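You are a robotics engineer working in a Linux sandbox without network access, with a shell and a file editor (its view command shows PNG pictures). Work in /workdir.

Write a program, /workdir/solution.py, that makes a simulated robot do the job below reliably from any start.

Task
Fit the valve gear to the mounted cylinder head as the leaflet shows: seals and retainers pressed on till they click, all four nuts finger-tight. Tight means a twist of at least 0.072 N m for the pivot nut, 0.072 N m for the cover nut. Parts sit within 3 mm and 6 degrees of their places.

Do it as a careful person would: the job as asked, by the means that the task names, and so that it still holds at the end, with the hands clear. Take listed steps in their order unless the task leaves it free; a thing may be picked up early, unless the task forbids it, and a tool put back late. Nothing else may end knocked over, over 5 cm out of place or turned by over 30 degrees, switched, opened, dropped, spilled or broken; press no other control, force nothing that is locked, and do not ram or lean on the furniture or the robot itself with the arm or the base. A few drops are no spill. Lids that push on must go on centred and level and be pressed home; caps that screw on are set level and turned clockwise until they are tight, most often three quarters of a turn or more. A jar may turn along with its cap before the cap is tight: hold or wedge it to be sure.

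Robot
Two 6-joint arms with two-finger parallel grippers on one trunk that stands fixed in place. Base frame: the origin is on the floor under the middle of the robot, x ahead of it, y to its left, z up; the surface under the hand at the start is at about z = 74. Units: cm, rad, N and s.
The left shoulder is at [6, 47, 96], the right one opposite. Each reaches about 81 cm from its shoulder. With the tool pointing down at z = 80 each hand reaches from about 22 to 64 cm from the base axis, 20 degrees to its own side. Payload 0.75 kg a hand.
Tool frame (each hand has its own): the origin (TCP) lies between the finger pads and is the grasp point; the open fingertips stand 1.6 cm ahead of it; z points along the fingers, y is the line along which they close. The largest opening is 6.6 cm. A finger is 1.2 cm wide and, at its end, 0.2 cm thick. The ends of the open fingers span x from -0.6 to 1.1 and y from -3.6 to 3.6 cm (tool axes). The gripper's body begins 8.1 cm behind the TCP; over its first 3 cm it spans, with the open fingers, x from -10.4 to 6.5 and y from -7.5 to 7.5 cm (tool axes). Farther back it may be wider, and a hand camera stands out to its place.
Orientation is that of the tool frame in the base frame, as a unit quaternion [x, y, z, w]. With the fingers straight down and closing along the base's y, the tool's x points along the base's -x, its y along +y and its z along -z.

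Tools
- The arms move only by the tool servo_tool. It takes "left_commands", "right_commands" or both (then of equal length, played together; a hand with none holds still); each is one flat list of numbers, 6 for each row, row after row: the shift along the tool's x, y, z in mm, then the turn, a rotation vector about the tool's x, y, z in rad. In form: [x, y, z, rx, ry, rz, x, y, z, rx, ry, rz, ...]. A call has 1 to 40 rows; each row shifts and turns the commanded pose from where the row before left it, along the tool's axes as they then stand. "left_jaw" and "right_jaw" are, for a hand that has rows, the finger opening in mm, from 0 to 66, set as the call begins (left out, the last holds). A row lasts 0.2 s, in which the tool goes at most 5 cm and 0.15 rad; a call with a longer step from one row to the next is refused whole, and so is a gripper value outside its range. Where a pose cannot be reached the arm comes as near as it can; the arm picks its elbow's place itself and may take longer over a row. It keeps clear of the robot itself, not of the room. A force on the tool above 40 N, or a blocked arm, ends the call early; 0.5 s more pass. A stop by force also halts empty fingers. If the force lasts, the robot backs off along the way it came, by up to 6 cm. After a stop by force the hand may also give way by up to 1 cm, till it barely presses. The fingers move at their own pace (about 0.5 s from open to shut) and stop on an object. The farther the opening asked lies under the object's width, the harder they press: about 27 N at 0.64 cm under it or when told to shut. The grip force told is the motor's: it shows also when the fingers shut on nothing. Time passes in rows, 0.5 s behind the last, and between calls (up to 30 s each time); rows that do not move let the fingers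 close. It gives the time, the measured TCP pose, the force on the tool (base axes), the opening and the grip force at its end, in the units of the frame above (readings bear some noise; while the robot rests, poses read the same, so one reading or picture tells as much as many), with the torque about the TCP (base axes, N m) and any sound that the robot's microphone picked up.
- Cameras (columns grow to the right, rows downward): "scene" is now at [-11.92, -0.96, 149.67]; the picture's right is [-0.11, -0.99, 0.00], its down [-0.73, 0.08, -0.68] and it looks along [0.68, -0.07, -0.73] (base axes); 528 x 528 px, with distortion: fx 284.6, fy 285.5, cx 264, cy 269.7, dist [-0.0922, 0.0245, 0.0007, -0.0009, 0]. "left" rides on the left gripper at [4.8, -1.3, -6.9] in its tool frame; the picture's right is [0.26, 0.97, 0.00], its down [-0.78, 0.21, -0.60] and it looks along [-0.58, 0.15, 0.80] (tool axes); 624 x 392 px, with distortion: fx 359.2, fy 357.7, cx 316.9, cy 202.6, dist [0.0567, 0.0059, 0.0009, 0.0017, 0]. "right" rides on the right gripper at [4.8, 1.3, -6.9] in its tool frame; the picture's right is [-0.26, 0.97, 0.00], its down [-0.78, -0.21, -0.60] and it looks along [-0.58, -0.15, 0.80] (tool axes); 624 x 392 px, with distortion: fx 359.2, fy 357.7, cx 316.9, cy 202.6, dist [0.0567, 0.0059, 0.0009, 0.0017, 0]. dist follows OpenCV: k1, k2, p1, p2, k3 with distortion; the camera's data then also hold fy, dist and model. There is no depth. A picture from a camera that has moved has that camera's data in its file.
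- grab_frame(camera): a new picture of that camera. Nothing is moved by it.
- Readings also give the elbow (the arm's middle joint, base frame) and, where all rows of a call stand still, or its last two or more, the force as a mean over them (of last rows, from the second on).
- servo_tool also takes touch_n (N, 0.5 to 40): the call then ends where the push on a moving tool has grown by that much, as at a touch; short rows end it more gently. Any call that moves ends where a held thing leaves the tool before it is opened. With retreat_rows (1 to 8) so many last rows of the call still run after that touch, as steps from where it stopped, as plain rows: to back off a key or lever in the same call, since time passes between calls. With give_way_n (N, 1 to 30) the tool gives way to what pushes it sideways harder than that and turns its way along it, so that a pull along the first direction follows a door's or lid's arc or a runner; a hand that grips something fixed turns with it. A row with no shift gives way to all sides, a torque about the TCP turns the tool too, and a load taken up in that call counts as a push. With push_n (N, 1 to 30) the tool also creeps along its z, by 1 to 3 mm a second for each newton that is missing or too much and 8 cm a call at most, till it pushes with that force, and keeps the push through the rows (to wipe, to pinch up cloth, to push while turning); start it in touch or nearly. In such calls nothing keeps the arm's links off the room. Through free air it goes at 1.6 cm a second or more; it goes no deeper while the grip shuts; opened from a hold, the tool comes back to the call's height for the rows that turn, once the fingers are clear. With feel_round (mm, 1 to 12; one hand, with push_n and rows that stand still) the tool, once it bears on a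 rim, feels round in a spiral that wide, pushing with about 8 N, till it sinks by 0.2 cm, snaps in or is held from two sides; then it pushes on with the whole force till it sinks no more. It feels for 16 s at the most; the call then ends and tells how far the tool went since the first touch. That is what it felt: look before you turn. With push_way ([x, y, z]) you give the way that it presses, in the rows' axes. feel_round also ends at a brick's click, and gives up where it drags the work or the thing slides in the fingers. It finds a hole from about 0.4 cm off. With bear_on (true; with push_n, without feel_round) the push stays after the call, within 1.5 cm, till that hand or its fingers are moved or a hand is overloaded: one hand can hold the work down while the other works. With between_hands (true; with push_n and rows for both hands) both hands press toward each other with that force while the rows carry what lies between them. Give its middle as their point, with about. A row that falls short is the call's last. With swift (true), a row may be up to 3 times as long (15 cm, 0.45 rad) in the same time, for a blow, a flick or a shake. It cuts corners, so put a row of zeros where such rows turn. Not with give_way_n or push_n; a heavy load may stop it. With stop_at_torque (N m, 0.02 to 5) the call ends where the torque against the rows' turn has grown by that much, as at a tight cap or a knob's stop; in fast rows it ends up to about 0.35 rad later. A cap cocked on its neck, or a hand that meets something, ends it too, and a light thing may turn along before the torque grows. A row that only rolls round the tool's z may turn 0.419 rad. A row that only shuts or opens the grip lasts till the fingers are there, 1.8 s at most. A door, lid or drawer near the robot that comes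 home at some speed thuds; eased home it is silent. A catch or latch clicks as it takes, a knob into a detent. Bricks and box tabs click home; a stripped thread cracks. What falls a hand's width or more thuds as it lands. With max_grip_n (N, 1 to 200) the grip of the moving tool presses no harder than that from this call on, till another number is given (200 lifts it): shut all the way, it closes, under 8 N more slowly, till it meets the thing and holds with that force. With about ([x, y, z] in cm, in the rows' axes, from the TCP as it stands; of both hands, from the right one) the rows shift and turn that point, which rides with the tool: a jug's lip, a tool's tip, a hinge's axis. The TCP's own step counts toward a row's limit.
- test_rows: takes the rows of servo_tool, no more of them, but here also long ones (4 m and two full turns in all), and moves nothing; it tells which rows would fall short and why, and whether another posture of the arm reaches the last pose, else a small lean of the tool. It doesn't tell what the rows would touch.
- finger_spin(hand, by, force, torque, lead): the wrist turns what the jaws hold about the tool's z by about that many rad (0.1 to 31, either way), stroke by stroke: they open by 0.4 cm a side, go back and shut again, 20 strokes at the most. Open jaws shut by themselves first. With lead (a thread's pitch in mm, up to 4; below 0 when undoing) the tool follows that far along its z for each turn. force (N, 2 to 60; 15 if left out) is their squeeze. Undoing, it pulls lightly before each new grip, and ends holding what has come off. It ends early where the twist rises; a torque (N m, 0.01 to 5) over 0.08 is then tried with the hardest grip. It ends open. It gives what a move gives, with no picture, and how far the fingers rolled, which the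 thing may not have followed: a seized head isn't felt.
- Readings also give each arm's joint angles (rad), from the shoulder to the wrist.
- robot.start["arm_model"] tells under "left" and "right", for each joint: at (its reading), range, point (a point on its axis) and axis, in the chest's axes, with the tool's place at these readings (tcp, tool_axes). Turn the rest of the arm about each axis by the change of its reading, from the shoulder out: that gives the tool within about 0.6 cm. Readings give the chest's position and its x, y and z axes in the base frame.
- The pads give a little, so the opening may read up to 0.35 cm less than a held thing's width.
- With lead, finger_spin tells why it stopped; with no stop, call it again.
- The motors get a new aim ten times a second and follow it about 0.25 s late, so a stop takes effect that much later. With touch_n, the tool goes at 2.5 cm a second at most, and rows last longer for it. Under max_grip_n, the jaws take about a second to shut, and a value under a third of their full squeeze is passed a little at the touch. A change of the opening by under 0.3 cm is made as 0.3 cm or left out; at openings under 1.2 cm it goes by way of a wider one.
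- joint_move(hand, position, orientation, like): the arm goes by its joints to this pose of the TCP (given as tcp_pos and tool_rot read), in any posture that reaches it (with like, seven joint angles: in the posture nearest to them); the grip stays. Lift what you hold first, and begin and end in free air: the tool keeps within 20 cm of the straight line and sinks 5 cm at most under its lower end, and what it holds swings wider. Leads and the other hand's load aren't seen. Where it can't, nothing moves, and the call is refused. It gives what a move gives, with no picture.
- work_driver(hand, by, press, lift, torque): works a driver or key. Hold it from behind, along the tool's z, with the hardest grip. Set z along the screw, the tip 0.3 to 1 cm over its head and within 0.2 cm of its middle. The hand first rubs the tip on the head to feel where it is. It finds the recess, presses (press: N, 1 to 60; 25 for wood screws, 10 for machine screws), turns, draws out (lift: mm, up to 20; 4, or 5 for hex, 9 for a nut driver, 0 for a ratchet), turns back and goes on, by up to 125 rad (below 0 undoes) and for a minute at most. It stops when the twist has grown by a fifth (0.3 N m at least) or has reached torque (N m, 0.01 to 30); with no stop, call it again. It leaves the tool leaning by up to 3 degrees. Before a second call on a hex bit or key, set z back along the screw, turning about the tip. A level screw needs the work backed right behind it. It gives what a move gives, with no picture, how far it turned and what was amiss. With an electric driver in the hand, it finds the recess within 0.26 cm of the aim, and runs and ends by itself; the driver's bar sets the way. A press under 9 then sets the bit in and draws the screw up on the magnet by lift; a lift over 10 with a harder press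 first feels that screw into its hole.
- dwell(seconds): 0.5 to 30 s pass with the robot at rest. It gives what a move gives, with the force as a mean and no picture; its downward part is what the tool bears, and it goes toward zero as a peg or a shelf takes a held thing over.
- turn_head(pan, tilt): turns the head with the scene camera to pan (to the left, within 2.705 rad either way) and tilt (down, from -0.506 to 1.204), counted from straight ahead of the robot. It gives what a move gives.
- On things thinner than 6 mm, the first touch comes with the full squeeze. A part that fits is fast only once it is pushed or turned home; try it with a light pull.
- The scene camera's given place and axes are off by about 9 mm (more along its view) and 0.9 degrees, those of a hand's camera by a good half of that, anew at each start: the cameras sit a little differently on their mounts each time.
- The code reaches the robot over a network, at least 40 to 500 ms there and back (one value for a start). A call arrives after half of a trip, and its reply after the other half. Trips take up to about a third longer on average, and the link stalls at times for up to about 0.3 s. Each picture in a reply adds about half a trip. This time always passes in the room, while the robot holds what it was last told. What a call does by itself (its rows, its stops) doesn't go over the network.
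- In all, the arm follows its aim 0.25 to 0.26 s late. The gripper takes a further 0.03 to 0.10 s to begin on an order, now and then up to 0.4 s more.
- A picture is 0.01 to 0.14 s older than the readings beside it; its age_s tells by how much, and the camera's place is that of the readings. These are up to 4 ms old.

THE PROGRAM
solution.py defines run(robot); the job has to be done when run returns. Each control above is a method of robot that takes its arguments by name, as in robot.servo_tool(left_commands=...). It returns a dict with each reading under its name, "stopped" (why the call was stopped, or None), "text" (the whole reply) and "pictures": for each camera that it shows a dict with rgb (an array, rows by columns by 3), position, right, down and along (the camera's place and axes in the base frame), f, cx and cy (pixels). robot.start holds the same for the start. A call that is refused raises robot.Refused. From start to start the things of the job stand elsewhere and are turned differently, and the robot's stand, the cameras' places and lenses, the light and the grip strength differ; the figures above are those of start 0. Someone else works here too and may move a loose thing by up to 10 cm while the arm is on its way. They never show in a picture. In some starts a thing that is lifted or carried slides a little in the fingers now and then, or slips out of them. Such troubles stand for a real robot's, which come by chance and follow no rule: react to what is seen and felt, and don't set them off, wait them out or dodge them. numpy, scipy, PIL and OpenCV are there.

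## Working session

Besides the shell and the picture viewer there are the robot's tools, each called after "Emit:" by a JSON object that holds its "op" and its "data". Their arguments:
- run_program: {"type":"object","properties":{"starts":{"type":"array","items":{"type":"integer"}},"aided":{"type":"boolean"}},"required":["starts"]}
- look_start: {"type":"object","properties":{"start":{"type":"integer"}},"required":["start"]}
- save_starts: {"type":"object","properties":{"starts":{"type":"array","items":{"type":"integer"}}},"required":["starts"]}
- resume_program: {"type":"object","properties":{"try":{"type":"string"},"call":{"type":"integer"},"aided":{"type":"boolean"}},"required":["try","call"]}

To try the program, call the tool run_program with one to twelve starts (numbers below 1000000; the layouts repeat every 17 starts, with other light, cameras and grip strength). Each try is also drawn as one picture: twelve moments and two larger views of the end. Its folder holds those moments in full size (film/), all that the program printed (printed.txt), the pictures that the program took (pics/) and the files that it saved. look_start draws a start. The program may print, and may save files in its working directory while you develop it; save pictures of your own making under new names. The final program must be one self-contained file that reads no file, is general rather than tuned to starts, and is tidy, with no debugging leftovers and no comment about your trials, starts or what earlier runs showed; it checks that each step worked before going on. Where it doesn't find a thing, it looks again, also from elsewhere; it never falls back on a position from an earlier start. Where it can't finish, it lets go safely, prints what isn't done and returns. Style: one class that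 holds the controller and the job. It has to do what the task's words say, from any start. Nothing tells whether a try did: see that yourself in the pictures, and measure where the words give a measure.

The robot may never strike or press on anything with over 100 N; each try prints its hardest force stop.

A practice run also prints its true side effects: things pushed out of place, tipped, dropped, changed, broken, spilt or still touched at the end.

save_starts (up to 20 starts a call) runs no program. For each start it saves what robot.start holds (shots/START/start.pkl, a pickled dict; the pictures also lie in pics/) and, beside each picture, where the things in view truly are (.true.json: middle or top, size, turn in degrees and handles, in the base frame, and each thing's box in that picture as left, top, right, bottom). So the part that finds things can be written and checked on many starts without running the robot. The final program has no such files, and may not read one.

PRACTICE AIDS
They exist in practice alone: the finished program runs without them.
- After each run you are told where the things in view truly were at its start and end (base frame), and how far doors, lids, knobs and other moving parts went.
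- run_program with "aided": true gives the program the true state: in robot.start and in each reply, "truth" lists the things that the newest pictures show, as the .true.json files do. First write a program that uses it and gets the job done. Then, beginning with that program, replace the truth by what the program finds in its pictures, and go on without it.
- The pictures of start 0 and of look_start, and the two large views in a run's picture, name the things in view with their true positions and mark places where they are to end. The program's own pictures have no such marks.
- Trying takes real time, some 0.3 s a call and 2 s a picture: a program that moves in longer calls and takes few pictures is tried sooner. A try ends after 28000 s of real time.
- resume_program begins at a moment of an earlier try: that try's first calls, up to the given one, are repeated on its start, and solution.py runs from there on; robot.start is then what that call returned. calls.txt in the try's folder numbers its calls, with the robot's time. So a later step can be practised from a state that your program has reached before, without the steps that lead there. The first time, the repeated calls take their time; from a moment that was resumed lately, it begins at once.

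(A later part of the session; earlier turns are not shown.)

```bash
cd /workdir && cat src/h_act.py
```

```text
    # ---------------------------------------------------------------- taking and leaving

    def aim_at(self, arm, point, distance, heading, tilt, over):
        """The tool's pose at which its camera has the point at this distance, just past the fingertips."""
        axes = tool_axes(heading, tilt, over)
        way = axes @ arm.mount[:3, :3] @ unit(np.array([0, 0.12, 1]))
        return pose(point - way * distance - axes @ arm.mount[:3, 3], axes=axes)

    def widest(self, tool, width, thing):
        """The widest useful opening that keeps the fingers off the neighbours."""
        spares = (2.4, 1.8, 1.3)
        return width + next((spare for spare in spares if self.clearance(tool, width + spare, thing) > 0.6), 0.9)

    def locate(self, arm, thing, around=0.0):
        """Sights a thing from close by, a rod with its stand, and also what stands so far around it."""
        view, target = self.look(arm), thing.base or thing
        in_view = sees(view, apply(target.pose, self.clouds[target.name][::7]), self.blockers(view, target)).mean() > 0.25
        least = (0.55 if has_toppled(target) else 0.65) * usual_score(target.name, target.pose)
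        if not self.sight(view, target, least) and in_view:
            self.lose(target, False)
            self.tried = None
            raise Trouble(f"the {thing.name} is no longer where it was")
        if thing.base:
            self.find_lean(view, thing)
        for other in self.things:
            apart = norm((other.pose - thing.pose)[:2, 3]) - other.form.radius
            if other is not target and not other.base and other.name != "leaflet" and apart < around:
                self.sight(view, other, 0.8 * usual_score(other.name, other.pose))

    def find_lean(self, view, rod):
        """Finds how a rod leans within the play of its hole in the stand."""
        upright, block = rod.base.pose @ pose(rod.offset[:3, 3], yaw_of(rod.offset)), [(self.forms["stand"], rod.base.pose)]
        leans = [np.zeros(3)] + [level(angle * DEG) * 2.5 * DEG for angle in range(0, 360, 45)]
        fits = [fit(view, rod.form, upright, [0.05, 0.05, 0.03, 2 * DEG, 2 * DEG, 0.001], block, 5,
                    upright @ pose(axes=turn(lean)), 6) for lean in leans]
        found = max(fits, key=lambda f: (f.score - 0.4) * f.length - 0.5 * f.surprise ** 2)
        if found.score > 0.6 and found.length > 12:
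            rod.offset = pose(rod.offset[:3, 3], axes=(inv(rod.base.pose) @ found.pose)[:3, :3])
            rod.pose = rod.base.pose @ rod.offset
        self.note("   lean", found.score, found.length, lean_of(found.pose) / DEG, self.true_near("rod", rod.pose))

    def pick(self, thing, plan):
        """Closes in on a thing by sight, takes it and lifts it."""
        arm, hold = plan.arm, plan.hold
        grip = inv(thing.pose) @ plan.start @ hold.take

        def grasp(rise=0.0):
            return shifted(thing.pose @ grip, (rise + self.dip_of(thing.pose @ grip, hold.span)) * UP)

        dip = self.dip_of(thing.pose @ grip, hold.span)
        self.travel(arm, self.stand_off(arm, grasp(), thing), max(hold.span + 2, 3.5))
        self.locate(arm, thing, 4 + thing.form.radius)
        askew = norm(step_between(self.tool(arm), grasp())[3:]) > 12 * DEG
        sagged = thing.name == "gasket" and self.dip_of(thing.pose @ grip, hold.span) > dip + 0.08
        if askew or sagged or self.reach_cost(arm, thing, thing.pose, grip, hold.span, 0.06) == math.inf:
            self.shunned[self.tried] -= 0.7
            raise Trouble(f"the {thing.name} lies otherwise than it seemed from afar")
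        self.slide(arm, grasp(1.3), opening=self.widest(grasp(), hold.span, thing))
        self.locate(arm, thing)
        self.slide(arm, grasp(0.4), speed=0.6)
        self.settle(arm, grasp(), 0.09, 0.09, tries=7)
        if thing.name == "gasket" and self.dip_of(thing.pose @ grip, hold.span) > 0.1:
            self.slide(arm, grasp(-0.2), push=-4 * UP)
        self.shut(arm, SQUEEZE.get(thing.name, 200))
        self.note("gripped", thing.name, arm.opening, arm.squeeze)
        if abs(arm.opening - hold.width) > 0.4:
            self.grip(arm, hold.span + 0.9)
            self.shunned[thing.name] += 1
            if not thing.seat:
                self.lose(thing, True)
            raise Trouble(f"the fingers missed the {thing.name}")
        self.forget(thing)
        tool, tip = self.tool(arm), pose([0, 0, 1.4])
        slip = np.kron(np.eye(2), tool[:3, :3].T) @ step_between(tool @ tip, thing.pose @ grip @ tip) * [1, 0, 1, 0, 1, 0]
        arm.holds = Record(thing=thing, hold=hold, seen=False, place=nudged(tip, slip) @ inv(tip) @ inv(hold.place))
        self.slide(arm, shifted(tool, self.rise_of(thing) * (thing.pose[:3, 2] if thing.base else UP)), speed=0.7, free=False)

    def back_off(self, arm, rise=1.5):
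        """Draws the empty hand up and back from where it worked."""
        tool, best = self.tool(arm), (-math.inf, None)
        for up, back in ((rise + 1, 3), (rise + 3, 0), (1, rise + 3), (rise + 1, 1), (0, rise + 2), (1, 1)):
            goal = shifted(tool, up * UP - back * tool[:3, 2])
            path = self.line(arm, [goal])
            if path is not None:
                room = min(self.clearance(blend(tool, goal, share), arm.opening, limit=0.6) for share in (0.2, 0.4, 0.7, 1))
                best = max(best, (room + 0.01 * (up + back), path), key=lambda row: row[0])
        self.glide(arm, best[1] or [arm.q - [0, 0.06, 0, 0, 0, 0]], 1.2, free=False)

    def let_go(self, arm, spare=0.7):
        held, arm.holds = arm.holds, None
        self.grip(arm, held.hold.width + spare)

    def set_down(self, arm, place):
        """Stands the held thing on the table, a rod in its stand."""
        held = arm.holds
        if held.thing.name == "rod":
            hole = min(self.free_holes(), key=lambda hole: norm((hole.base.pose @ hole.place - place)[:2, 3]))
            return self.put_on(arm, hole, place)

        def goal(rise):
            tool = shifted(place, rise * UP) @ inv(held.place)
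            return shifted(tool, self.dip_of(tool, held.hold.width) * UP)

        self.travel(arm, goal(2.0))
        self.look(arm)
        self.slide(arm, goal(0.4), speed=0.6)
        self.slide(arm, goal(-0.1), speed=0.2, free=False)
        self.let_go(arm, 0.9)
        self.things.append(self.new_thing(held.thing.name, place, 0.5))
        self.back_off(arm)

    def put_aside(self, arm):
        """Leaves the held thing on a free place, as upright as the way it lies in the fingers allows."""
        self.look(arm)
        thing, grip, width = arm.holds.thing, inv(arm.holds.place), arm.holds.hold.width
        rows = [(strain + 0.03 * norm((place - thing.pose)[:2, 3]), place) for turns in self.free_poses(thing)
                for strain, place in self.choices(arm, grip, turns, rise=2.0)[:3]]
        _, place = self.cheapest(sorted(rows, key=lambda row: row[0])[:60],
                                 lambda at: self.reach_cost(arm, thing, at, grip, width, -0.3))
        if place is not None:
            return self.set_down(arm, place)
        _, tool = self.plan_release(arm, thing, grip, width, self.free_places(thing, 8))
        self.travel(arm, None if tool is None else shifted(tool, 2 * UP))
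        self.slide(arm, tool, speed=0.4)
        self.let_go(arm, 1.2)
        thing.pose = tool @ inv(grip)
        self.lose(thing, True)
        self.slide(arm, shifted(tool, -2.5 * tool[:3, 2]), speed=0.5, free=False)
        self.back_off(arm)

    def shove(self, thing, push):
        """Pushes a part a little way over the bench and finds it again."""
        arm, was = push.arm, middle_of(thing)
        if push.rod:
            self.pick(push.rod, push)
        self.travel(arm, shifted(push.place @ push.grip, 3.5 * UP), None if arm.holds else 3.5)
        self.locate(arm, thing, 3)
        if arm.holds:
            arm.holds.base = self.head
            self.post_watch(arm, push.place @ push.grip)
            self.take_aim(arm)
        grip = pose(0.25 * UP) @ inv(arm.holds.place) if arm.holds else push.grip
        start = shifted(push.place @ grip, (middle_of(thing) - was) * [1, 1, 0])
        self.slide(arm, shifted(start, 1.5 * UP), speed=0.5, opening=None if arm.holds else 0.0, pause=4)
        self.slide(arm, shifted(start, 0.3 * UP), speed=0.3, free=False)
        self.settle(arm, start, 0.12, 0.1, inv(grip)[:3, 3], free=False)
        ran = self.slide(arm, shifted(start, push.shift), speed=0.3, free=False)
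        end = shifted(self.tool(arm), -0.6 * unit(push.shift))
        thing.pose = shifted(thing.pose, (end - start)[:3, 3] * [1, 1, 0])
        self.lose(thing, thing.name == "spring" or has_toppled(thing))
        self.slide(arm, end, shifted(end, 3.5 * UP), speed=0.5, free=False)
        if not ran:
            self.shunned[arm.name, "push"] += 1
            raise Trouble(f"the hand met something while pushing the {thing.name}")
        self.seek(thing.name)

    # ------------------------------------------------------------------------- fitting

    @staticmethod
    def goal(arm, z, aside=(0, 0), yaw=0.0):
        """The tool's pose at which the held part stands over its seat at this height."""
        held = arm.holds
        return held.frame @ shifted(held.seated, [*aside, z - held.seated[2, 3]]) @ pose(yaw=yaw) @ inv(held.place)

    @staticmethod
    def marks_of(arm):
        """The points of the held part that have to meet a stud or a hole."""
        return EARS if arm.holds.thing.name == "gasket" else np.zeros((1, 3))

    def height(self, arm, pick=max):
        """How high the held part is over its base; of the gasket, one ear is picked."""
        held = arm.holds
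        return pick(apply(inv(held.frame) @ self.tool(arm) @ held.place, self.marks_of(arm))[:, 2])

    def is_past(self, arm, gate, depth, slack):
        """Whether the held part is so far under a height; a rod or the gasket must also be in line with its seat."""
        held, marks = arm.holds, self.marks_of(arm)
        offset = inv(held.frame @ held.seated) @ self.tool(arm) @ held.place
        along = (gate - self.height(arm)) * offset[:3, 2] * (held.thing.name == "rod")
        miss = np.linalg.norm((apply(offset, marks) + along - marks)[:, :2], axis=1).max()
        return self.height(arm) < gate - depth and (held.thing.name not in WATCHED or miss < (slack if held.checked else 0.7))

    @staticmethod
    def is_rolling(arm, angle):
        """Whether the hand holds the gasket, and that has rolled in the fingers by more than this."""
        return arm.holds.thing.name == "gasket" and lean_of(arm.holds.place @ arm.holds.hold.place) > angle

    def post_watch(self, arm, goal):
        """Has the other hand's camera watch this hand on its way to a pose, if there is room for it."""
        post = self.plan_watch(arm, goal)
        if post is not None:
            self.swing(self.partner(arm), post, 6.6)

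    def take_aim(self, arm):
        """Looks how the held part stands to its base, also with the other hand's camera if that is watching."""
        held, other = arm.holds, None if self.partner(arm).parked else self.watch(arm)
        view = self.look(arm)
        held.frame = self.pose_in(view, held.base)
        held.checked = bool(other) and self.cross_check(view, other)
        if not (view.shows_load or held.checked):
            raise Trouble(f"the {held.thing.name} does not show between the fingers")

    def leave_on(self, spot, offset):
        """Notes that a seat now has a part, which has this pose in its base's frame."""
        self.forget(spot.part)
        spot.part = self.new_thing(spot.name, spot.base.pose @ offset)
        spot.part.seat, spot.part.base, spot.part.offset = spot if spot.base is self.head else None, spot.base, offset
        self.things.append(spot.part)

    def pass_gate(self, arm, spot, gate):
        """Eases the held part past a stud's tip, a step or a hole's rim; tells whether it went."""
        tight, limp, depth = gate != spot.entry, spot.name == "gasket", 0.55 + 2 * spot.sway
        for attempt in range(8):
            aside = level(attempt * 2.4)[:2] * max(0.06, 0.6 * spot.sway) * math.sqrt(max(attempt - 1, 0))
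            self.slide(arm, self.goal(arm, gate + 0.4, aside), speed=0.5, free=not tight)
            self.settle(arm, self.goal(arm, gate + 0.3, aside), 0.06, 0.25, arm.holds.place[:3, 3], tries=3 + 3 * limp, free=False)
            self.state(arm, "over %.2f" % gate)
            if spot.sway:
                self.wiggle(arm, self.goal(arm, gate - 0.6, aside), spot.sway, 8)
            elif (attempt or tight) and not limp:
                self.wiggle(arm, self.goal(arm, gate - 0.25, aside), 0.09, 4)
            else:
                self.slide(arm, self.goal(arm, gate - 0.15, aside), speed=0.15, free=False)
            self.slide(arm, self.goal(arm, gate - depth, aside), speed=0.15, free=False)
            self.take_aim(arm)
            self.state(arm, "past")
            if self.is_past(arm, gate, 0.6 * depth, 0.35):
                return True
            self.lift_over(arm, gate)
            if self.is_rolling(arm, 9 * DEG):
                break
        return False

    def lift_over(self, arm, gate):
        self.slide(arm, shifted(self.tool(arm), (gate + 0.6 - self.height(arm, min)) * UP), speed=0.5, free=False)
        self.take_aim(arm)

    def lead_down(self, arm, spot, lowest):
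        """Takes a part that has passed its gates as low as it goes; tells whether it is still past them."""
        limp = spot.name == "gasket"
        while self.height(arm) > lowest + 0.25:
            was = self.height(arm)
            path = self.line(arm, [self.goal(arm, max(was - 1.0, lowest))])
            if path is None:
                break
            self.glide(arm, path, 0.25, free=False)
            if limp:
                self.take_aim(arm)
            self.state(arm, "down")
            if was - self.height(arm) < 0.4 * min(was - lowest, 1.0) or self.is_rolling(arm, 14 * DEG):
                if spot.name == "rod":
                    self.take_aim(arm)
                break
        depth = 0.2 if limp or arm.holds.checked else min(spot.gates[-1] - lowest - 0.3, 1.2)
        return spot.name not in WATCHED or self.is_past(arm, spot.gates[-1], depth, 0.7)

    def bring_over(self, arm, spot, end):
        """Carries the held part to just above what leads it to its seat."""
        held = arm.holds
        held.base, held.frame, held.seated = spot.base, spot.base.pose, inv(spot.base.pose) @ end
        self.travel(arm, self.goal(arm, spot.entry + 1.3))
        self.take_aim(arm)
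        self.slide(arm, self.goal(arm, spot.entry + 0.7), speed=0.6)
        if spot.name in WATCHED:
            self.post_watch(arm, self.goal(arm, spot.leave))
        self.take_aim(arm)

    def put_on(self, arm, spot, end):
        """Leads the held part down to its seat, or as near to it as the fingers can go, and lets go."""
        held = arm.holds
        self.bring_over(arm, spot, end)
        lowest = self.depth_for(spot.base.pose @ held.seated, inv(held.place), held.hold.width - 0.2, spot)[0]
        if lowest > spot.gates[-1]:
            raise Trouble(f"the {spot.name} has shifted too far in the fingers")
        lowest = min(lowest, spot.gates[-1] - 0.55)
        self.sounds.clear()
        for tries_left in (2, 1, 0):
            passed = all(self.pass_gate(arm, spot, gate) for gate in spot.gates)
            if passed and self.lead_down(arm, spot, lowest):
                break
            if not (passed and tries_left):
                raise Trouble(f"the {spot.name} does not go on")
            self.lift_over(arm, spot.entry)
        self.let_go(arm)
        self.leave_on(spot, held.seated)
        self.back_off(arm, 1.5 if spot.name in PRESSED else 3)
        if spot.name in PRESSED:
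            self.press(spot)

    def press(self, spot):
        """Presses a part down with both fingertips, harder and harder, till it clicks."""
        arm, axes = self.plan_press(spot)
        self.travel(arm, pressing_pose(spot, self.head.pose, axes, spot.entry + 1.2), 2.6)
        head = self.pose_in(self.look(arm), self.head)
        top = pressing_pose(spot, head, axes, spot.place[2, 3])
        self.slide(arm, pressing_pose(spot, head, axes, spot.entry + 0.5), speed=0.6, opening=PRESSED[spot.name][1], pause=4)
        self.slide(arm, shifted(top, 0.7 * UP), speed=0.3, free=False)
        self.settle(arm, shifted(top, 0.5 * UP), 0.07, 0.3, tries=3, free=False)
        self.slide(arm, top, speed=0.2, free=False)
        slid = False
        for force in (6, 12, 18, 24, 30 + 4 * min(spot.efforts, 2)):
            ran = self.slide(arm, top, push=-force * UP) if not (self.clicked() or slid) else False
            slid = arm.opening > PRESSED[spot.name][1] + 0.2 or self.tool(arm)[2, 3] < top[2, 3] - 0.7
            self.note("    press", force, step_between(top, self.tool(arm))[:3] * 10, arm.force, arm.opening)
            if not ran:
                break
        spot.done, spot.efforts = self.clicked(), spot.efforts + (not slid)
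        if slid:
            self.grip(arm, grips_of(spot.name)[0][4] + 0.5)
        self.slide(arm, shifted(top, 0.5 * UP), speed=0.3, free=False)
        self.slide(arm, pressing_pose(spot, head, axes, spot.entry + 0.3), speed=0.6, free=False)
        self.back_off(arm, 2)

    def clicked(self):
        return "snap" in self.sounds or "click" in self.sounds

    # ---------------------------------------------------------------------------- nuts

    def start_nut(self, arm, spot, end):
        """Sets the held nut on its stud and turns it till the thread holds it against a light pull."""
        held = arm.holds
        self.bring_over(arm, spot, end)
        for attempt in range(8):
            aside = level(attempt * 2.4)[:2] * 0.06 * math.sqrt(max(attempt - 1, 0))
            self.slide(arm, self.goal(arm, spot.entry + 0.4, aside), speed=0.5)
            self.settle(arm, self.goal(arm, spot.entry + 0.3, aside), 0.05, 0.25, held.place[:3, 3], tries=4, free=False)
            self.wiggle(arm, self.goal(arm, spot.leave - 0.2, aside), 0.07 if attempt else 0.03, 3)
            self.state(arm, "on")
            yaw = -FIRST_TURN
            if not self.slide(arm, *(self.goal(arm, spot.leave - 0.25, aside, yaw * k / 6) for k in range(1, 7)),
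                              speed=2.5, free=False):
                yaw = yaw_of(inv(held.frame @ held.seated) @ self.tool(arm) @ held.place) + 12 * DEG
            self.state(arm, "turned")
            self.slide(arm, self.goal(arm, spot.leave + 0.6, aside, yaw), speed=0.15, free=False)
            self.take_aim(arm)
            self.state(arm, "pulled")
            if self.height(arm) < spot.leave + 0.27:
                self.slide(arm, self.goal(arm, spot.leave, aside, yaw), speed=0.3, free=False)
                self.let_go(arm, 0.9)
                self.leave_on(spot, shifted(held.seated, (spot.leave - spot.place[2, 3]) * UP) @ pose(yaw=yaw))
                self.back_off(arm, 1.0)
                return
            self.slide(arm, *(self.goal(arm, spot.entry + 0.8, yaw=yaw * k / 6) for k in range(6, -1, -1)), speed=3)
            self.take_aim(arm)
        raise Trouble(f"the {spot.name} does not take the thread")

    def tighten(self, spot):
        """Turns a started nut stroke by stroke, till it stands still and its corners force a firm grip apart."""
        nut, (*_, flats, width, _) = spot.part, grips_of(spot.name)[0]
        plan = self.plan_strokes(spot, width)
        arm, head, z, trim, misses = plan.arm, self.head.pose, nut.offset[2, 3], 0.0, 0
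        self.note("STROKES", arm.name, np.degrees([plan.tilt, plan.first, plan.last]), plan.over)

        def at(heading, rise=0.0):
            return shifted(stroke_pose(spot, head, z, heading, plan.tilt, plan.over), (trim + rise) * UP)

        def swing_to(heading):
            now = plan.first + wrap(yaw_of(self.tool(arm) @ inv(at(plan.first))) + 1) - 1
            headings = np.linspace(now, heading, int(abs(heading - now) / (8 * DEG)) + 2)[1:]
            self.slide(arm, *map(at, headings), speed=4, free=False)
            return arm.opening

        first, doubtful = plan.first - (plan.first - yaw_of(nut.pose) - flats + 5 * DEG) % (60 * DEG) + 5 * DEG, False
        self.travel(arm, at(first, 1.8), width + 1.1)
        head = self.pose_in(self.look(arm), self.head)
        self.slide(arm, at(first, 0.3), speed=0.5)
        for stroke in range(70):
            self.settle(arm, at(first), 0.12, 0.17, turned=3 * DEG, tries=4, free=False)
            stops = [first - angle * DEG for angle in ((2, 15, 30, 45) if doubtful else (25,))]
            stops = [heading for heading in stops if heading > plan.last] + [plan.last]
            self.grip(arm, 0, 5, max_grip_n=24 if doubtful else 16)
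            if arm.opening > width + 0.12:
                self.grip(arm, 0, 2)
            sunk = apply(at(first), [0, 0, 1.6])[2] - apply(self.tool(arm), [0, 0, 1.6])[2] > 0.3
            widths = [math.inf] if sunk or arm.opening > width + 0.22 else [*map(swing_to, stops)]
            self.grip(arm, width + 1.0, 2)
            self.stroked(stroke, widths, width, doubtful, z, trim, arm)
            if min(widths) < width - 0.3 or max(widths) > width + 0.28:
                trim, misses = np.clip(trim + (0.1 if min(widths) > width - 0.3 else -0.1), -0.4, 0.3), misses + 1
                if misses > 12:
                    raise Trouble(f"the fingers keep missing the {spot.name}")
            elif doubtful and np.max(widths - np.minimum.accumulate(widths)) > 0.07:
                spot.efforts += 1
                break
            else:
                doubtful = max(widths) > width + 0.03
                z = max(z - PITCH * (first - plan.last) / (2 * math.pi), spot.place[2, 3])
            first = plan.first
            swing_to(first)
        self.leave_on(spot, shifted(nut.offset, (z - nut.offset[2, 3]) * UP))
        self.slide(arm, at(plan.last, 1.2), speed=0.6, free=False)
        self.back_off(arm, 1)

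    def straighten(self, spot):
        """Turns a rocker back into line by closing the fingers gently on its valve arm."""
        arm, grip = self.plan_straighten(spot)
        self.travel(arm, shifted(self.head.pose @ grip, 2.5 * UP), 2.4)
        tool = self.pose_in(self.look(arm), self.head) @ grip
        self.slide(arm, shifted(tool, 0.4 * UP), speed=0.5, free=False)
        self.settle(arm, tool, 0.06, 0.12, free=False)
        self.shut(arm, 10)
        self.grip(arm, 2.2)
        self.slide(arm, shifted(tool, 2.5 * UP), speed=0.6, free=False)
        self.back_off(arm, 1)

    # ------------------------------------------------------------------------- checking

    def side_views(self, thing):
        """Rows of (free arm, tool pose) from which a thing's height shows, the best first."""
        point, rows = middle_of(thing), []
        point[2] = apply(thing.pose, thing.form.corners)[:, 2].max() - 0.5
        for arm, swerve, tilt, distance in itertools.product(self.arms, np.arange(-1.2, 1.3, 0.4), (5, 20), (16, 21)):
            heading = bearing(point - arm.links.shoulder) + swerve
            tool = self.aim_at(arm, point, distance + thing.form.radius, heading, tilt * DEG, 0)
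            if not arm.holds and self.strain(arm, tool) < 3 and self.clearance(tool, 6.6) >= 1.5:
                view = Record(**{**vars(arm.view), "pose": tool @ arm.mount, "held": [(fingers_form(6.6), inv(arm.mount))]})
                edge = outline(view, thing.form, thing.pose, self.blockers(view, thing))
                turning = np.abs(self.joints_for(arm, tool) - arm.q).max()
                rows.append((edge.weights @ np.abs(edge.jacobian[:, 2]) * (0.3 if arm.parked else 1 - 0.1 * turning), arm, tool))
        chosen = []
        for _, arm, tool in sorted(rows, key=lambda row: -row[0]):
            if all(norm(step_between(tool, other)[3:]) > 0.7 for _, other in chosen):
                chosen.append((arm, tool))
        return chosen

    @staticmethod
    def perches(spot):
        """The poses, from its seat, in which a part may have come to rest."""
        rises = np.arange(0, spot.entry + 0.3 - spot.place[2, 3], 0.3)
        yaws = (0, 15, 30, 45) if "nut" in spot.name else (-14, -7, 0, 7, 14) if spot.name == "rocker" else (0,)
        poses = [pose(rise * UP, yaw * DEG) for rise in rises for yaw in yaws]
        if spot.name == "gasket":
            for tilt, side, yaw in itertools.product(np.arange(-32, 33, 8) * DEG, (5.7, -5.7), (-8 * DEG, 0, 8 * DEG)):
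                poses.append(pose([0, side, 4.6 * abs(math.sin(tilt))], axes=about_z(yaw) @ about_y(tilt)) @ pose([0, -side, 0]))
            for tilt, x, z in itertools.product(np.arange(-30, 31, 10) * DEG, (-3, -1.5, 0, 1.5, 3), (2, 3.3, 4.6)):
                poses.append(pose([x, 0, z], axes=about_y(tilt)))
        return poses

    def inspect(self, spot):
        """Looks at a seat from the side; its part's pose in the head's frame and how sure that is."""
        thing, best = spot.part, Record(sure=0.0)
        seated = pose(spot.place[:3, 3], yaw_of(thing.offset))
        spread = [0.1, 0.1, 0.15, 0.05, 0.05, 0.1 if PERIOD[spot.name] else 0.001]
        for count, (arm, tool) in enumerate(self.side_views(thing)[:3]):
            self.travel(arm, tool, 6.6)
            view = self.look(arm)
            head, others = self.pose_in(view, self.head), self.blockers(view, thing)
            self.read_colours(view)
            fits = [fit(view, thing.form, head @ seated @ perch, spread, others, reach=4, tries=8) for perch in self.perches(spot)]
            for found in fits:
                found.offset = inv(head) @ found.pose
                found.sure = found.score * self.tinted(view, spot.name, found.pose, others)
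                found.sure += 0.05 * self.is_seated(spot, found.offset)
            self.inspected(view, spot, head, fits, max(fits, key=lambda f: f.sure))
            best = max(fits + [best], key=lambda f: f.sure)
            if best.sure > SEEN and (self.is_seated(spot, best.offset) or count or "nut" in spot.name):
                break
        return best

    def tinted(self, view, name, place, others):
        """Up to 1, how well the pixels in which a part should show have its tint."""
        if name not in LOOKS or LOOKS[name][0] == "steel":
            return 1.0
        points = apply(place, self.clouds[name][::3])
        u, v = np.round(project(view, points[sees(view, points, [(self.forms[name], place), *others])])).astype(int).T
        return min(0.4 + swell(view.tints[LOOKS[name][0]], 1)[v, u].sum() / (len(u) + 1) / LOOKS[name][1], 1.0)

    @staticmethod
    def is_seated(spot, offset):
        miss = step_between(spot.place, offset)
        turned = abs(wrap(yaw_of(offset), spot.period)) if spot.period else 0
        return bool(norm(miss[:2]) < 0.25 and abs(miss[2]) < 0.3 and lean_of(offset) < 5.5 * DEG and turned < 4.5 * DEG)
```

```bash
cd /workdir && cat src/j_job.py && cat src/g_plan.py
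```

```text
    # -------------------------------------------------------------------------- the work

    def carry(self, thing, spot, plan):
        self.show_plan(plan, thing)
        self.tried = (plan.arm.name, plan.hold.kind)
        self.pick(thing, plan)
        if plan.end is None:
            self.put_aside(plan.arm)
        elif not plan.final:
            self.set_down(plan.arm, plan.end)
        elif "nut" in spot.name:
            self.start_nut(plan.arm, spot, plan.end)
        else:
            self.put_on(plan.arm, spot, plan.end)

    def free_up(self, thing, spot):
        """Pushes a part over the bench till a hand can take it well; tells whether it was pushed."""
        name, pushes = thing.name, 0
        while pushes < 8:
            cost = self.later_cost(thing, spot, thing.pose)
            push = cost > AWKWARD and self.plan_shove(thing, spot, cost)
            if push:
                self.note("SHOVE", name, cost, thing.pose[:2, 3], push.shift, push.arm.name, "rod" if push.load else "fingers", 180 - lean_of(push.grip) / DEG, push.grip[2, 0] > 0)
                self.shove(thing, push)
                thing, pushes = min(self.loose(name), key=lambda other: norm(middle_of(other) - middle_of(thing))), pushes + 1
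            elif cost == math.inf and self.loaded():
                self.put_aside(self.loaded())
            else:
                break
        return pushes > 0

    def loaded(self):
        """The arm that holds something, or None."""
        return next((arm for arm in self.arms if arm.holds), None)

    def look_ahead(self):
        """While a rod is still free to push with, brings the small parts for the later steps within reach."""
        self.tried, pushed = "look ahead", False
        for name in ("rocker", "pivot nut", "cover nut") * (self.shunned[self.tried] < 4):
            for thing in self.loose(name):
                if thing in self.things:
                    pushed |= self.free_up(thing, [spot for spot in self.seats if spot.name == name][-1])
        self.shunned["look ahead"] += pushed

    def pass_on(self, arm, spot):
        """Takes the rod that a hand has pushed with to its seat, if that is due and within reach, or else back."""
        self.look(arm)
        rod, hold = arm.holds.thing, Record(place=inv(arm.holds.place), width=arm.holds.hold.width)
        rows = self.seatings(arm, hold.place, spot) if rod.name == spot.name else []
        _, end = self.cheapest(rows, lambda at: self.seat_cost(hold, at, spot, rod))
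        self.note("PASS ON", rod.name, _)
        if end is None:
            self.put_aside(arm)
        else:
            self.put_on(arm, spot, end)

    def fetch(self, spot):
        """Takes a part from the bench a step on toward its seat."""
        if not self.loaded():
            self.seek(spot.name)
            if spot.name == "rod":
                self.look_ahead()
        if self.loaded():
            return self.pass_on(self.loaded(), spot)
        things = sorted(self.loose(spot.name), key=lambda thing: -thing.sure)[:self.needed()[spot.name]]
        for thing in sorted(things, key=lambda thing: -thing.pose[1, 3] * spot.place[1, 3]):
            plan = self.plan_carry(thing, spot)
            if plan:
                return self.carry(thing, spot, plan)
        if not any(self.free_up(thing, spot) for thing in things):
            for thing in things:
                self.lose(thing, has_toppled(thing))
            raise Trouble(f"no hand can take the {spot.name}")

    def check(self, spot):
        """Inspects the part on a seat, and does what is still needed to get it home."""
        found = self.inspect(spot)
        if found.sure < SEEN:
            self.lose(spot.part, True)
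            self.look_for_lost()
            if found.sure < 0.35 or not self.wanted()[spot.name]:
                raise Trouble(f"the {spot.name} is not on its seat")
        self.leave_on(spot, found.offset)
        if self.is_seated(spot, found.offset) and spot.efforts >= ("nut" in spot.name) + 2 * (spot.name in PRESSED):
            spot.done = spot.name != "pivot nut" or self.check_rocker(spot)
        elif "nut" in spot.name:
            self.tighten(spot)
        elif spot.name in PRESSED:
            self.press(spot)
        else:
            spot.part.base, spot.part.spread = None, np.array([0.3, 0.3, 0.3, 0.06, 0.06, spot.part.spread[5]])
            plan = self.plan_carry(spot.part, spot)
            if plan is None:
                raise Trouble(f"the {spot.name} is caught where no hand can take it")
            self.carry(spot.part, spot, plan)

    def check_rocker(self, nut):
        """Whether the rocker under a tight pivot nut is in line; if not, it is straightened and the nut is due again."""
        spot = next(spot for spot in self.seats if spot.name == "rocker" and spot.place[1, 3] == nut.place[1, 3])
        found = self.inspect(spot)
        if found.sure < SEEN or abs(yaw_of(found.offset)) < 4 * DEG:
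            return True
        if self.shunned["straighten"] > 2:
            print("a rocker stays out of line")
            return True
        self.leave_on(spot, pose(spot.place[:3, 3]))
        self.shunned["straighten"], nut.efforts = self.shunned["straighten"] + 1, 0
        self.straighten(spot)
        return False

    def recover(self, spot):
        """After a setback, frees the hands: what is still held goes back on the bench."""
        for arm in (arm for arm in self.arms if not arm.parked):
            held = arm.holds
            self.call("dwell", seconds=1.0)
            if held:
                offset = inv(self.head.pose) @ self.tool(arm) @ held.place
                over_seat = norm((offset - spot.place)[:2, 3]) < 1.2
                if arm.opening > 0.4 * held.hold.width:
                    rise = (spot.entry + 1.3 if over_seat else 3.4) - offset[2, 3]
                    self.slide(arm, shifted(self.tool(arm), max(rise, 0.1) * UP), speed=0.5, free=False)
                    self.put_aside(arm)
                    continue
                arm.holds, held.thing.pose = None, self.head.pose @ offset
                self.lose(held.thing, True)
                if over_seat:
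                    self.leave_on(spot, pose(spot.place[:3, 3], yaw_of(offset)))
            elif arm.squeeze > 3 and arm.opening > 0.2:
                self.grip(arm, arm.opening + 0.9)
            if self.clearance(self.tool(arm), arm.opening) < 1.5 or self.tool(arm)[2, 3] < TABLE + 5:
                self.back_off(arm)

    def install(self, spot):
        """Gets a part home on its seat, meeting whatever goes wrong on the way."""
        self.shunned.clear()
        upset = False
        for _ in range(40):
            try:
                self.tried = None
                (self.recover if upset else self.check if spot.part else self.fetch)(spot)
                upset = False
            except SETBACKS as trouble:
                print(f"{trouble}; trying again")
                self.note("TROUBLE", trouble)
                self.shunned[self.tried] += 1
                upset = True
            if spot.done and not upset:
                return
        raise Trouble(f"the {spot.name} could not be fitted")

    def work(self):
        self.get_ready()
        try:
            self.survey()
        except SETBACKS as trouble:
            print(f"{trouble}; going on with what has been found")
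        for spot in self.seats:
            self.install(spot)

    def withdraw(self):
        """Leaves what is still held on the bench, takes the hands away and tells what is not done."""
        undone = [spot for spot in self.seats if not spot.done]
        for _ in range(3):
            try:
                if undone and self.head:
                    self.recover(undone[0])
                for arm in self.arms:
                    self.park(arm)
                break
            except SETBACKS as trouble:
                print(trouble)
        for arm in self.arms:
            if arm.holds:
                self.let_go(arm)
        print("not done: " + ", ".join(spot.name for spot in undone) if undone else "the valve gear is fitted")


def run(robot):
    job = ValveGearJob(robot)
    try:
        job.work()
    except SETBACKS as trouble:
        print(trouble)
    job.withdraw()

    # ----------------------------------------------------------------------- planning

    def clearance(self, tool, opening, skip=None, load=None, limit=1.5):
        """How far the hand, and a (shape, pose in the hand) that it carries, keep from the things, table and trunk."""
        gap = min(limit, apply(tool, self.shell)[:, 2].min() - TABLE - 0.6, trunk_gap(tool, opening))
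        hand = fingers_form(round(min(opening, 6.6), 1), True)
        for form, place in [(hand, tool)] + ([(load[0], tool @ load[1])] if load else []):
            back, middle = inv(place), apply(place, form.centre)
            low = apply(place, form.corners)[:, 2].min()
            for thing in self.things:
                if thing is not skip and norm(middle_of(thing) - middle) < form.radius + thing.form.radius + limit:
                    cloud = self.clouds[thing.name]
                    cloud = cloud[cloud @ thing.pose[2, :3] > low - thing.pose[2, 3] - limit - 1]
                    gap = gap_to(form, apply(back @ thing.pose, cloud), gap)
        return gap

    def room(self, arm, tool, opening, limit=1.5):
        """The clearance of a hand with what it now holds."""
        held = arm.holds
        if not held:
            return self.clearance(tool, opening, limit=limit)
        low = apply(tool @ held.place, held.thing.form.corners)[:, 2].min() - TABLE
        return min(self.clearance(tool, arm.opening, held.thing, (held.thing.form, held.place), limit), low + 0.5)

    def gap_between(self, arm, q, other_q=None):
        """How far an arm in this posture keeps from the other one, loads included."""
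        sets = []
        for each, joints in ((arm, q), (self.partner(arm), self.partner(arm).q if other_q is None else other_q)):
            tool, points, _ = forward(each.links, joints + each.error[:6], True)
            loads = [[*apply(tool @ held.place, held.thing.form.centre), held.thing.form.radius] for held in [each.holds] if held]
            sets.append(np.vstack([balls_round(tool, points[2], points[3]), *loads]))
        mine, its = sets[0][:, None], sets[1]
        return (np.linalg.norm((mine - its)[..., :3], axis=2) - (mine + its)[..., 3]).min()

    def strain(self, arm, *tools):
        """How ill a pose, and those that follow it in one motion, suit the arm; infinite out of reach."""
        worst, last = 0.0, None
        for tool in tools:
            q = self.joints_for(arm, tool)
            if (q is None or q[2] < 0.42 or q[4] < 0.2 or abs(q[5]) > 2.98
                    or (last is not None and np.abs(q - last).max() > 1.6)
                    or (tool[0, 3] < 36 and trunk_gap(forward(arm.links, q), 3) < -0.3)):
                return math.inf
            cost = (3 * (max(0.8 - q[2], 0) / 0.4) ** 2 + max(0.55 - q[4], 0) * 3 + max(abs(q[5]) - 2.8, 0) * 5
                    + 0.3 * abs(q[3]))
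            worst, last = max(worst, cost if last is None else 0.6 * cost), q
        return worst

    @staticmethod
    def holds_of(thing, higher=0.0):
        """All the ways to hold a part: the tool's pose in its frame, and the pose, maybe askew, in which it is taken."""
        name, holds = thing.name, []
        tilts = np.arange(0, 76 if name == "rod" else 51, 2.5 if name == "plate" else 5) * DEG
        for (x, y, z, heading, width, cost), tilt, over in itertools.product(grips_of(name), tilts, (0, 1)):
            dip = 0.56 * math.sin(tilt)
            z = min(z, dip - 0.3) if name == "gasket" else max(z + higher, dip + (0.2 if name == "cover nut" else 0.1))
            slant = abs(tilt - 30 * DEG) if over else tilt + 30 * DEG
            deeper = pose(0.9 * math.sin(tilt) * (name == "rod" and not has_toppled(thing)) * UP)
            for skew in np.array([0, -15, 15, -30, 30] if x and name in ("plate", "cover") else [0]) * DEG:
                holds.append(Record(place=hand_pose([x, y, z], heading, tilt, over) @ deeper, width=width,
                                    take=hand_pose([x, y, z], heading + skew, tilt, over) @ deeper,
                                    kind=(x, y, heading, over, round(tilt / (20 * DEG))),
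                                    span=width / math.cos(skew) + 2.2 * abs(math.tan(skew)), slant=(slant / (30 * DEG)) ** 2,
                                    cost=cost + tilt + 4 * max(tilt - 35 * DEG, 0) + 7 * abs(skew)))
        return holds

    @staticmethod
    def turns_of(place, period):
        """The poses in which a thing of this symmetry looks as it does at the place."""
        step = period or 10 * DEG
        return [place @ pose(yaw=step * k) for k in range(round(2 * math.pi / step))]

    @staticmethod
    def dip_of(tool, opening):
        """By how much a pose has to be raised to keep the fingertips off the table."""
        return max(TABLE + 0.04 - apply(tool, fingers_form(round(opening, 1)).corners)[:, 2].min(), 0.0)

    @staticmethod
    def rise_of(thing):
        """How far a thing has to be lifted to come free."""
        if thing.seat:
            return max(TABLE + thing.seat.entry + 1.0 - thing.pose[2, 3], 1.8)
        return 4.0 if thing.base else 1.8

    def stand_off(self, arm, tool, skip):
        """A pose behind and above a grasp from which the camera sees the thing, or None."""
        for back, up in ((5, 2), (4, 4), (6, 0.5), (2, 6), (3, 1.5), (1.5, 3.5)):
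            place = shifted(tool, up * UP - back * tool[:3, 2])
            _, down, along = apply(inv(place @ arm.mount), apply(tool, [0, 0, 1.6]))
            if abs(down) < 0.44 * along and self.strain(arm, tool, place) < math.inf and all(
                    self.clearance(blend(shifted(tool, 1.2 * UP), place, share), 2.5 + share, skip) > 0.4 for share in (1, 0.5)):
                return place
        return None

    def reach_cost(self, arm, thing, place, grip, width, least=0.14):
        """The cost of taking or leaving a thing at this place, with the tool at the pose grip in its frame."""
        dip = self.dip_of(place @ grip, width)
        tool, things, gap = shifted(place @ grip, dip * UP), self.things, 1.5
        for up in (0, 1.2):
            gap = self.clearance(shifted(tool, up * UP), width + 0.9, thing, limit=gap)
            if gap < least or dip > (0.8 if thing.name == "gasket" else 0.4):
                return math.inf
        self.things = [Record(**{**vars(thing), "pose": place})]
        own = self.clearance(tool, width + 0.7, limit=0.3)
        self.things = things
        if own < least - 0.02 or self.stand_off(arm, tool, thing) is None:
            return math.inf
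        return 1.5 * max(1.2 - gap, 0) ** 2 + 3 * (0.3 - own) + 12 * dip

    def depth_for(self, place, grip, width, spot, thing=None):
        """How low the hand can take a part toward its seat, and the hand's least clearance on the way."""
< truncated lines 298-493 >
...ip[2, :3] * (-np.sign(grip[2, 2]) if thing.name in TWO_ENDED else 1)
        return math.acos(np.clip(-top[2], -1, 1)), unit(np.cross(-UP, top))

    def plan_release(self, arm, thing, grip, width, places):
        """The cost and the tool's pose for letting a part go low over the bench, as upright as the hand can hold it."""
        (slant, axis), rows = self.slant_in_hand(thing, grip), []
        for tilt in np.unique(np.minimum(np.arange(30, 66, 5) * DEG, slant)):
            tool = pose(axes=tool_axes(0, 0, 0) @ turn(-axis * tilt))
            part = apply(tool @ inv(grip), thing.form.corners)
            low = min(part[:, 2].min(), apply(tool, fingers_form(round(width + 1.2, 1)).corners)[:, 2].min(),
                      apply(tool, self.shell)[:, 2].min() - 1.0) - 0.15
            tool, fall = shifted(tool, [*-part.mean(0)[:2], -low]), part[:, 2].min() - low
            for place, yaw in itertools.product(places * bool(fall < 1.3), np.arange(0, 360, 20) * DEG):
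                at = pose(place, yaw) @ tool
                cost = self.strain(arm, at, shifted(at, -2.5 * at[:3, 2]), shifted(at, 2 * UP))
                cost += 0.3 * max(self.head.pose[0, 3] - 13 - place[0], 0)
                rows.append((cost + ((slant - tilt) / (30 * DEG)) ** 2 + 0.5 * fall, at))

        def crowding(at):
            gap = self.clearance(at, width + 1.2, thing, (thing.form, inv(grip)), 0.5)
            return 0.0 if gap >= 0.5 else math.inf

        return self.cheapest(sorted(rows, key=lambda row: row[0]), crowding)

    def later_cost(self, thing, spot, place):
        """The cost of taking a part, when its turn comes, from this place or from a little beside it."""
        things, earlier, worst = self.things, self.seats[:self.seats.index(spot)], 0.0
        gone = {other.name for other in earlier} - {spot.name}
        self.things = [other for other in things if other is not thing and (other.seat or other.name not in gone)]
        self.things += [self.new_thing(other.name, self.head.pose @ other.place) for other in earlier if not other.part]
        for way in (level(bearing((self.head.pose - place)[:2, 3])), level(0)):
            plan = worst < math.inf and self.plan_carry(self.new_thing(thing.name, shifted(place, 0.5 * way)), spot)
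            worst = max(worst, plan.cost if plan else math.inf)
        self.things = things
        return worst

    def seatings(self, arm, grip, spot, turns=()):
        """Rows of (strain, pose), best first, in which an arm can bring a part to its seat with this grip."""
        ends = self.turns_of(self.head.pose @ spot.place, spot.period)
        return self.choices(arm, grip, ends, turns, spot.entry + 1.3 - spot.place[2, 3])

    def pushers(self):
        """What can push a part: shut fingers, a rod in the hand, or one that is first taken from the stand."""
        out, foot = [], pose(0.25 * UP)
        for arm in self.arms:
            if arm.holds:
                load = (arm.holds.thing.form, arm.holds.place)
                out.append(Record(arm=arm, grip=foot @ inv(arm.holds.place), load=load, rod=None, cost=0.0))
            else:
                out += [Record(arm=arm, grip=hand_pose((0.2 + 0.56 * math.sin(tilt)) * UP, 0, tilt, over), load=None,
                               rod=None, cost=tilt + 0.5 * (1 - over))
                        for tilt in np.arange(0, 51, 10) * DEG for over in (0, 1)]
        spot = next(spot for spot in self.seats if spot.name == "rod")
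        for rod in [rod for rod in self.loose("rod") if rod.base and not any(arm.holds for arm in self.arms)]:
            for cost, way in self.takers(rod, self.ways_for(rod, 0.7), 44):
                cost += 0.5 * self.blindness(way.arm, "rod", way.hold) + 2 * (not self.seatings(way.arm, way.hold.place, spot))
                out.append(Record(arm=way.arm, grip=foot @ way.hold.place, load=(rod.form, inv(way.hold.place)), rod=rod,
                                  cost=cost + 2, hold=way.hold, start=way.take[1]))
        return out

    def plan_push(self, thing, pushers, way, length):
        """The cost and the means for pushing a part so far along this way."""
        middle = middle_of(thing) * [1, 1, 0] + TABLE * UP
        points = apply(thing.pose, self.clouds[thing.name]) - middle
        rear, rows = middle + way * (points @ way)[np.abs(points @ np.cross(way, UP)) < 0.6].min(), []
        for pusher in pushers:
            lead = 1.05 if pusher.load else 1.4
            shift = (length + lead - 0.4) * way
            for place in self.turns_of(pose(rear - lead * way), 10 * DEG):
                tool = place @ pusher.grip
                cost = self.strain(pusher.arm, tool, shifted(tool, shift), shifted(tool, 3.5 * UP))
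                rows.append((pusher.cost + cost, Record(**vars(pusher), place=place, shift=shift)))

        def crowding(push):
            gap = 1.0
            for share, up in ((0, 0), (1, 0), (0.5, 0), (0, 2)):
                tool = shifted(push.place @ push.grip, share * push.shift + up * UP)
                gap = self.clearance(tool, 0.6 if push.load else 0, thing if share else push.rod, push.load, gap)
                if gap < 0.3:
                    return math.inf
            return (5 + 20 * self.shunned[push.arm.name, "push"]) * (1 - gap) ** 2

        return self.cheapest(sorted(rows, key=lambda row: row[0]), crowding)

    def plan_shove(self, thing, spot, present):
        """The next push on a short free way to a place where taking the part costs less than at present, or None."""
        others = np.vstack([apply(other.pose, self.clouds[other.name]) for other in self.things if other is not thing])
        pushers, front = self.pushers(), self.head.pose[0, 3] - 23 + thing.form.radius

        def gap(shift):
            return gap_to(thing.form, apply(inv(shifted(thing.pose, shift)), others), 0.6)

        def is_free(shift):
            return gap(shift) > gap(0 * UP) - 0.1 and middle_of(thing)[0] + shift[0] > front

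        ways = [level(yaw_of(self.head.pose) + k * math.pi / 8) for k in range(16)]
        rows = [(self.plan_push(thing, pushers, way, 1.5)[0], way) for way in ways if is_free(1.5 * way)]
        best = (present + 1, None)
        for distance in np.arange(1.5, 16, 1.5):
            rows = sorted([row for row in rows if is_free(distance * row[1])], key=lambda row: row[0])
            for effort, way in rows:
                if effort + distance + 2 < best[0]:
                    cost = distance + self.later_cost(thing, spot, shifted(thing.pose, distance * way))
                    if effort + cost < best[0]:
                        effort, push = self.plan_push(thing, pushers, way, min(distance, 3.5))
                        self.note("  shove option", distance, round(bearing(way) / DEG), effort, cost - distance)
                        best = min(best, (effort + cost, push), key=lambda row: row[0])
        return best[1]

    def plan_straighten(self, spot):
        """The arm, and the tool's pose in the head's frame, for closing the fingers on a seated rocker's valve arm."""
        rows = []
        for arm, heading, tilt, over in itertools.product(self.arms, np.arange(-30, 31, 15), np.arange(0, 51, 5) * DEG, (0, 1)):
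            grip = spot.place @ hand_pose([-2.4, 0, 0.2 + 0.56 * math.sin(tilt)], heading * DEG, tilt, over)
            tool = self.head.pose @ grip
            rows.append((self.strain(arm, tool, shifted(tool, 2.5 * UP)) + tilt + 3 * abs(heading) * DEG, (arm, grip)))

        def crowding(choice):
            room = min(self.clearance(self.head.pose @ choice[1], opening, spot.part, limit=0.3) for opening in (0.9, 2.4))
            return 6 * (0.3 - room) if room > 0.1 else math.inf

        _, choice = self.cheapest(sorted(rows, key=lambda row: row[0]), crowding)
        if choice is None:
            raise Trouble("no hand can straighten the rocker")
        return choice

    def plan_press(self, spot):
        """The arm and the tool's axes for pressing a part home; a way that was tried before counts as worse."""
        rows = []
        for arm, heading, tilt, over in itertools.product(self.arms, np.arange(0, 360, 15), np.arange(0, 41, 5), (0, 1)):
            axes = tool_axes(heading * DEG, tilt * DEG, over)
            tools = [pressing_pose(spot, self.head.pose, axes, z) for z in (spot.place[2, 3], spot.entry + 1.2)]
            turning = norm(step_between(self.tool(arm), tools[0])[3:])
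            cost = self.strain(arm, *tools) + 2 * tilt * DEG + 0.2 * turning + 0.5 * arm.parked
            rows.append((cost + 0.6 * self.shunned[arm.name, heading // 60], (arm, heading, tools[0])))

        def crowding(choice):
            room = self.clearance(choice[2], PRESSED[spot.name][1] + 0.6, spot.part, limit=0.4)
            return 6 * (0.4 - room) if room > 0.1 else math.inf

        _, choice = self.cheapest(sorted(rows, key=lambda row: row[0]), crowding)
        if choice is None:
            raise Trouble(f"no hand can press the {spot.name}")
        self.shunned[choice[0].name, choice[1] // 60] += 1
        self.note("PRESS", choice[0].name, choice[1], 180 - lean_of(choice[2]) / DEG)
        return choice[0], choice[2][:3, :3]

    def plan_strokes(self, spot, width):
        """The arm, the hand's tilt and the range of headings for turning a nut on its stud."""
        best = (math.inf, None)
        for arm, tilt, over in itertools.product(self.arms, np.arange(0, 51, 5) * DEG, (0, 1)):
            headings = bearing(self.head.pose[:3, 3] - arm.links.shoulder) + np.arange(120, -121, -10) * DEG
            tools = [stroke_pose(spot, self.head.pose, spot.place[2, 3], heading, tilt, over) for heading in headings]
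            costs = np.array([max(self.strain(arm, shifted(tool, up * UP)) for up in (0, 1)) for tool in tools])
            if np.sum(costs < math.inf) < 7 or tilt + costs.min() > best[0]:
                continue
            for k in np.flatnonzero(costs < math.inf):
                room = self.clearance(tools[k], width + 0.9, spot.part, limit=0.5)
                costs[k] += 8 * (0.5 - room) if room > 0 else math.inf
            for steps, extra in ((12, 0.0), (6, 1.0)):
                for k in range(len(headings) - steps):
                    cost = costs[k:k + steps + 1].max() + extra + tilt + 0.5 * over
                    if cost < best[0] and self.line(arm, tools[k:k + steps + 1], tools[k]):
                        best = (cost, Record(arm=arm, tilt=tilt, over=over, first=headings[k], last=headings[k + steps]))
        if best[1] is None:
            raise Trouble(f"no hand can turn the {spot.name}")
        return best[1]

    def plan_watch(self, arm, goal):
        """The other arm's posture from which its camera best shows what the working hand's leaves in doubt, or None."""
        held, other, tool = arm.holds, self.partner(arm), self.tool(arm)
        form, place, low = held.thing.form, tool @ held.place, self.joints_near(arm, goal)
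        marks, others = apply(place, self.marks_of(arm)), [(thing.form, thing.pose) for thing in self.things]

        def told(eye, hands):
            view = Record(**{**vars(arm.view), "pose": eye, "held": [(hand, inv(eye) @ at) for hand, at in hands]})
            edge = outline(view, form, place, others)
            weights = edge.weights * min(0.6, 60 / (edge.weights.sum() + 1e-9))
            return self.weight_of(view, edge.jacobian.T @ (edge.jacobian * weights[:, None]), place)

        known = np.diag(np.repeat([0.3, 2 * DEG], 3) ** -2.0) + 0.25 * told(tool @ arm.mount, [(fingers_form(0.6), tool)])
        rates, best = np.vstack([carried_to(mark, place[:3, 3])[:3] for mark in marks]), (math.inf, None)
        for mark, swerve, tilt, distance in itertools.product(marks, np.arange(-1.2, 1.3, 0.3), (-15, 0, 15, 30), (24, 30, 36, 43)):
            point = (mark + marks.mean(0)) / 2
            post = self.aim_at(other, point, distance, bearing(point - other.links.shoulder) + swerve, tilt * DEG, 0)
            q, strain = self.joints_for(other, post), self.strain(other, post)
            if strain < 3 and min(self.gap_between(other, q, at) for at in (arm.q, low)) > 4:
                info = known + told(post @ other.mount, [(fingers_form(6.6), post), (fingers_form(0.6, True), tool)])
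                cost = math.sqrt(np.trace(rates @ np.linalg.solve(info, rates.T))) + 0.005 * strain
                if cost < best[0] and self.clearance(post, 6.6) >= 1.5:
                    best = (cost, q)
        self.note("WATCH", math.sqrt(np.trace(rates @ np.linalg.solve(known, rates.T))), best[0])
        return best[1]

    def travel(self, arm, goal, opening=None):
        """Takes the hand to a pose through free air, over whatever stands between."""
        if not self.partner(arm).parked:
            self.park(self.partner(arm))
        end = None if goal is None else self.joints_near(arm, goal)
        if end is None:
            raise Trouble("a pose is out of reach")
        self.swing(arm, end, opening)

    def swing(self, arm, end, opening=None):
        held, width = arm.holds, max(arm.opening, opening or 0)

        def gap(q):
            return min(self.room(arm, self.tool(arm, q), width, 2.0), trunk_gap(forward(arm.links, q), width) + 0.5,
                       self.gap_between(arm, q))

        def raised(q, height):
            tool = self.tool(arm, q)
            rise = max(height - tool[2, 3], 0) / norm((tool[:3, 3] - arm.links.shoulder)[:2])
            return q - [0, min(rise, 0.5), 0, 0, -0.5 * min(rise, 0.5, arm.links.limits[4, 1] - 0.1 - q[4]), 0]

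        far = norm(self.tool(arm, end)[:3, 3] - self.tool(arm)[:3, 3]) > 8 or np.abs(end - arm.q).max() > 0.5
        hang = held.thing.form.radius if held else 0
        needs, best = (gap(arm.q), gap(end)), (-math.inf, None)
        for height in TABLE + np.array([9 + hang if far else 0, 13, 17, 21, 25, 30, 35]):
            path = [arm.q, raised(arm.q, height), raised(end, height), end]
            counts = [int(np.abs(b - a).max() / 0.03) + 1 for a, b in zip(path, path[1:])]
            samples = np.vstack([np.linspace(a, b, n + 1)[1:] for a, b, n in zip(path, path[1:], counts)])
            worst = math.inf
            for q in samples[np.random.default_rng(0).permutation(len(samples))]:
                need = min(1.5, *(0.7 * have + 12 * np.abs(q - at).max() for have, at in zip(needs, (arm.q, end))))
                worst = min(worst, gap(q) - need)
                if worst < min(best[0], 0):
                    break
            best = max(best, (worst, samples), key=lambda row: row[0])
            if worst >= 0:
                break
        if not arm.synced and needs[0] > 1.9:
            self.sync(arm)
        self.glide(arm, best[1], 4.0 if far else 2.0, opening=opening)

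    def park(self, arm):
        self.swing(arm, self.joints_for(arm, pose([27, 44 * arm.side, 108], axes=tool_axes(0, 0, 0))))
        arm.parked = True
```

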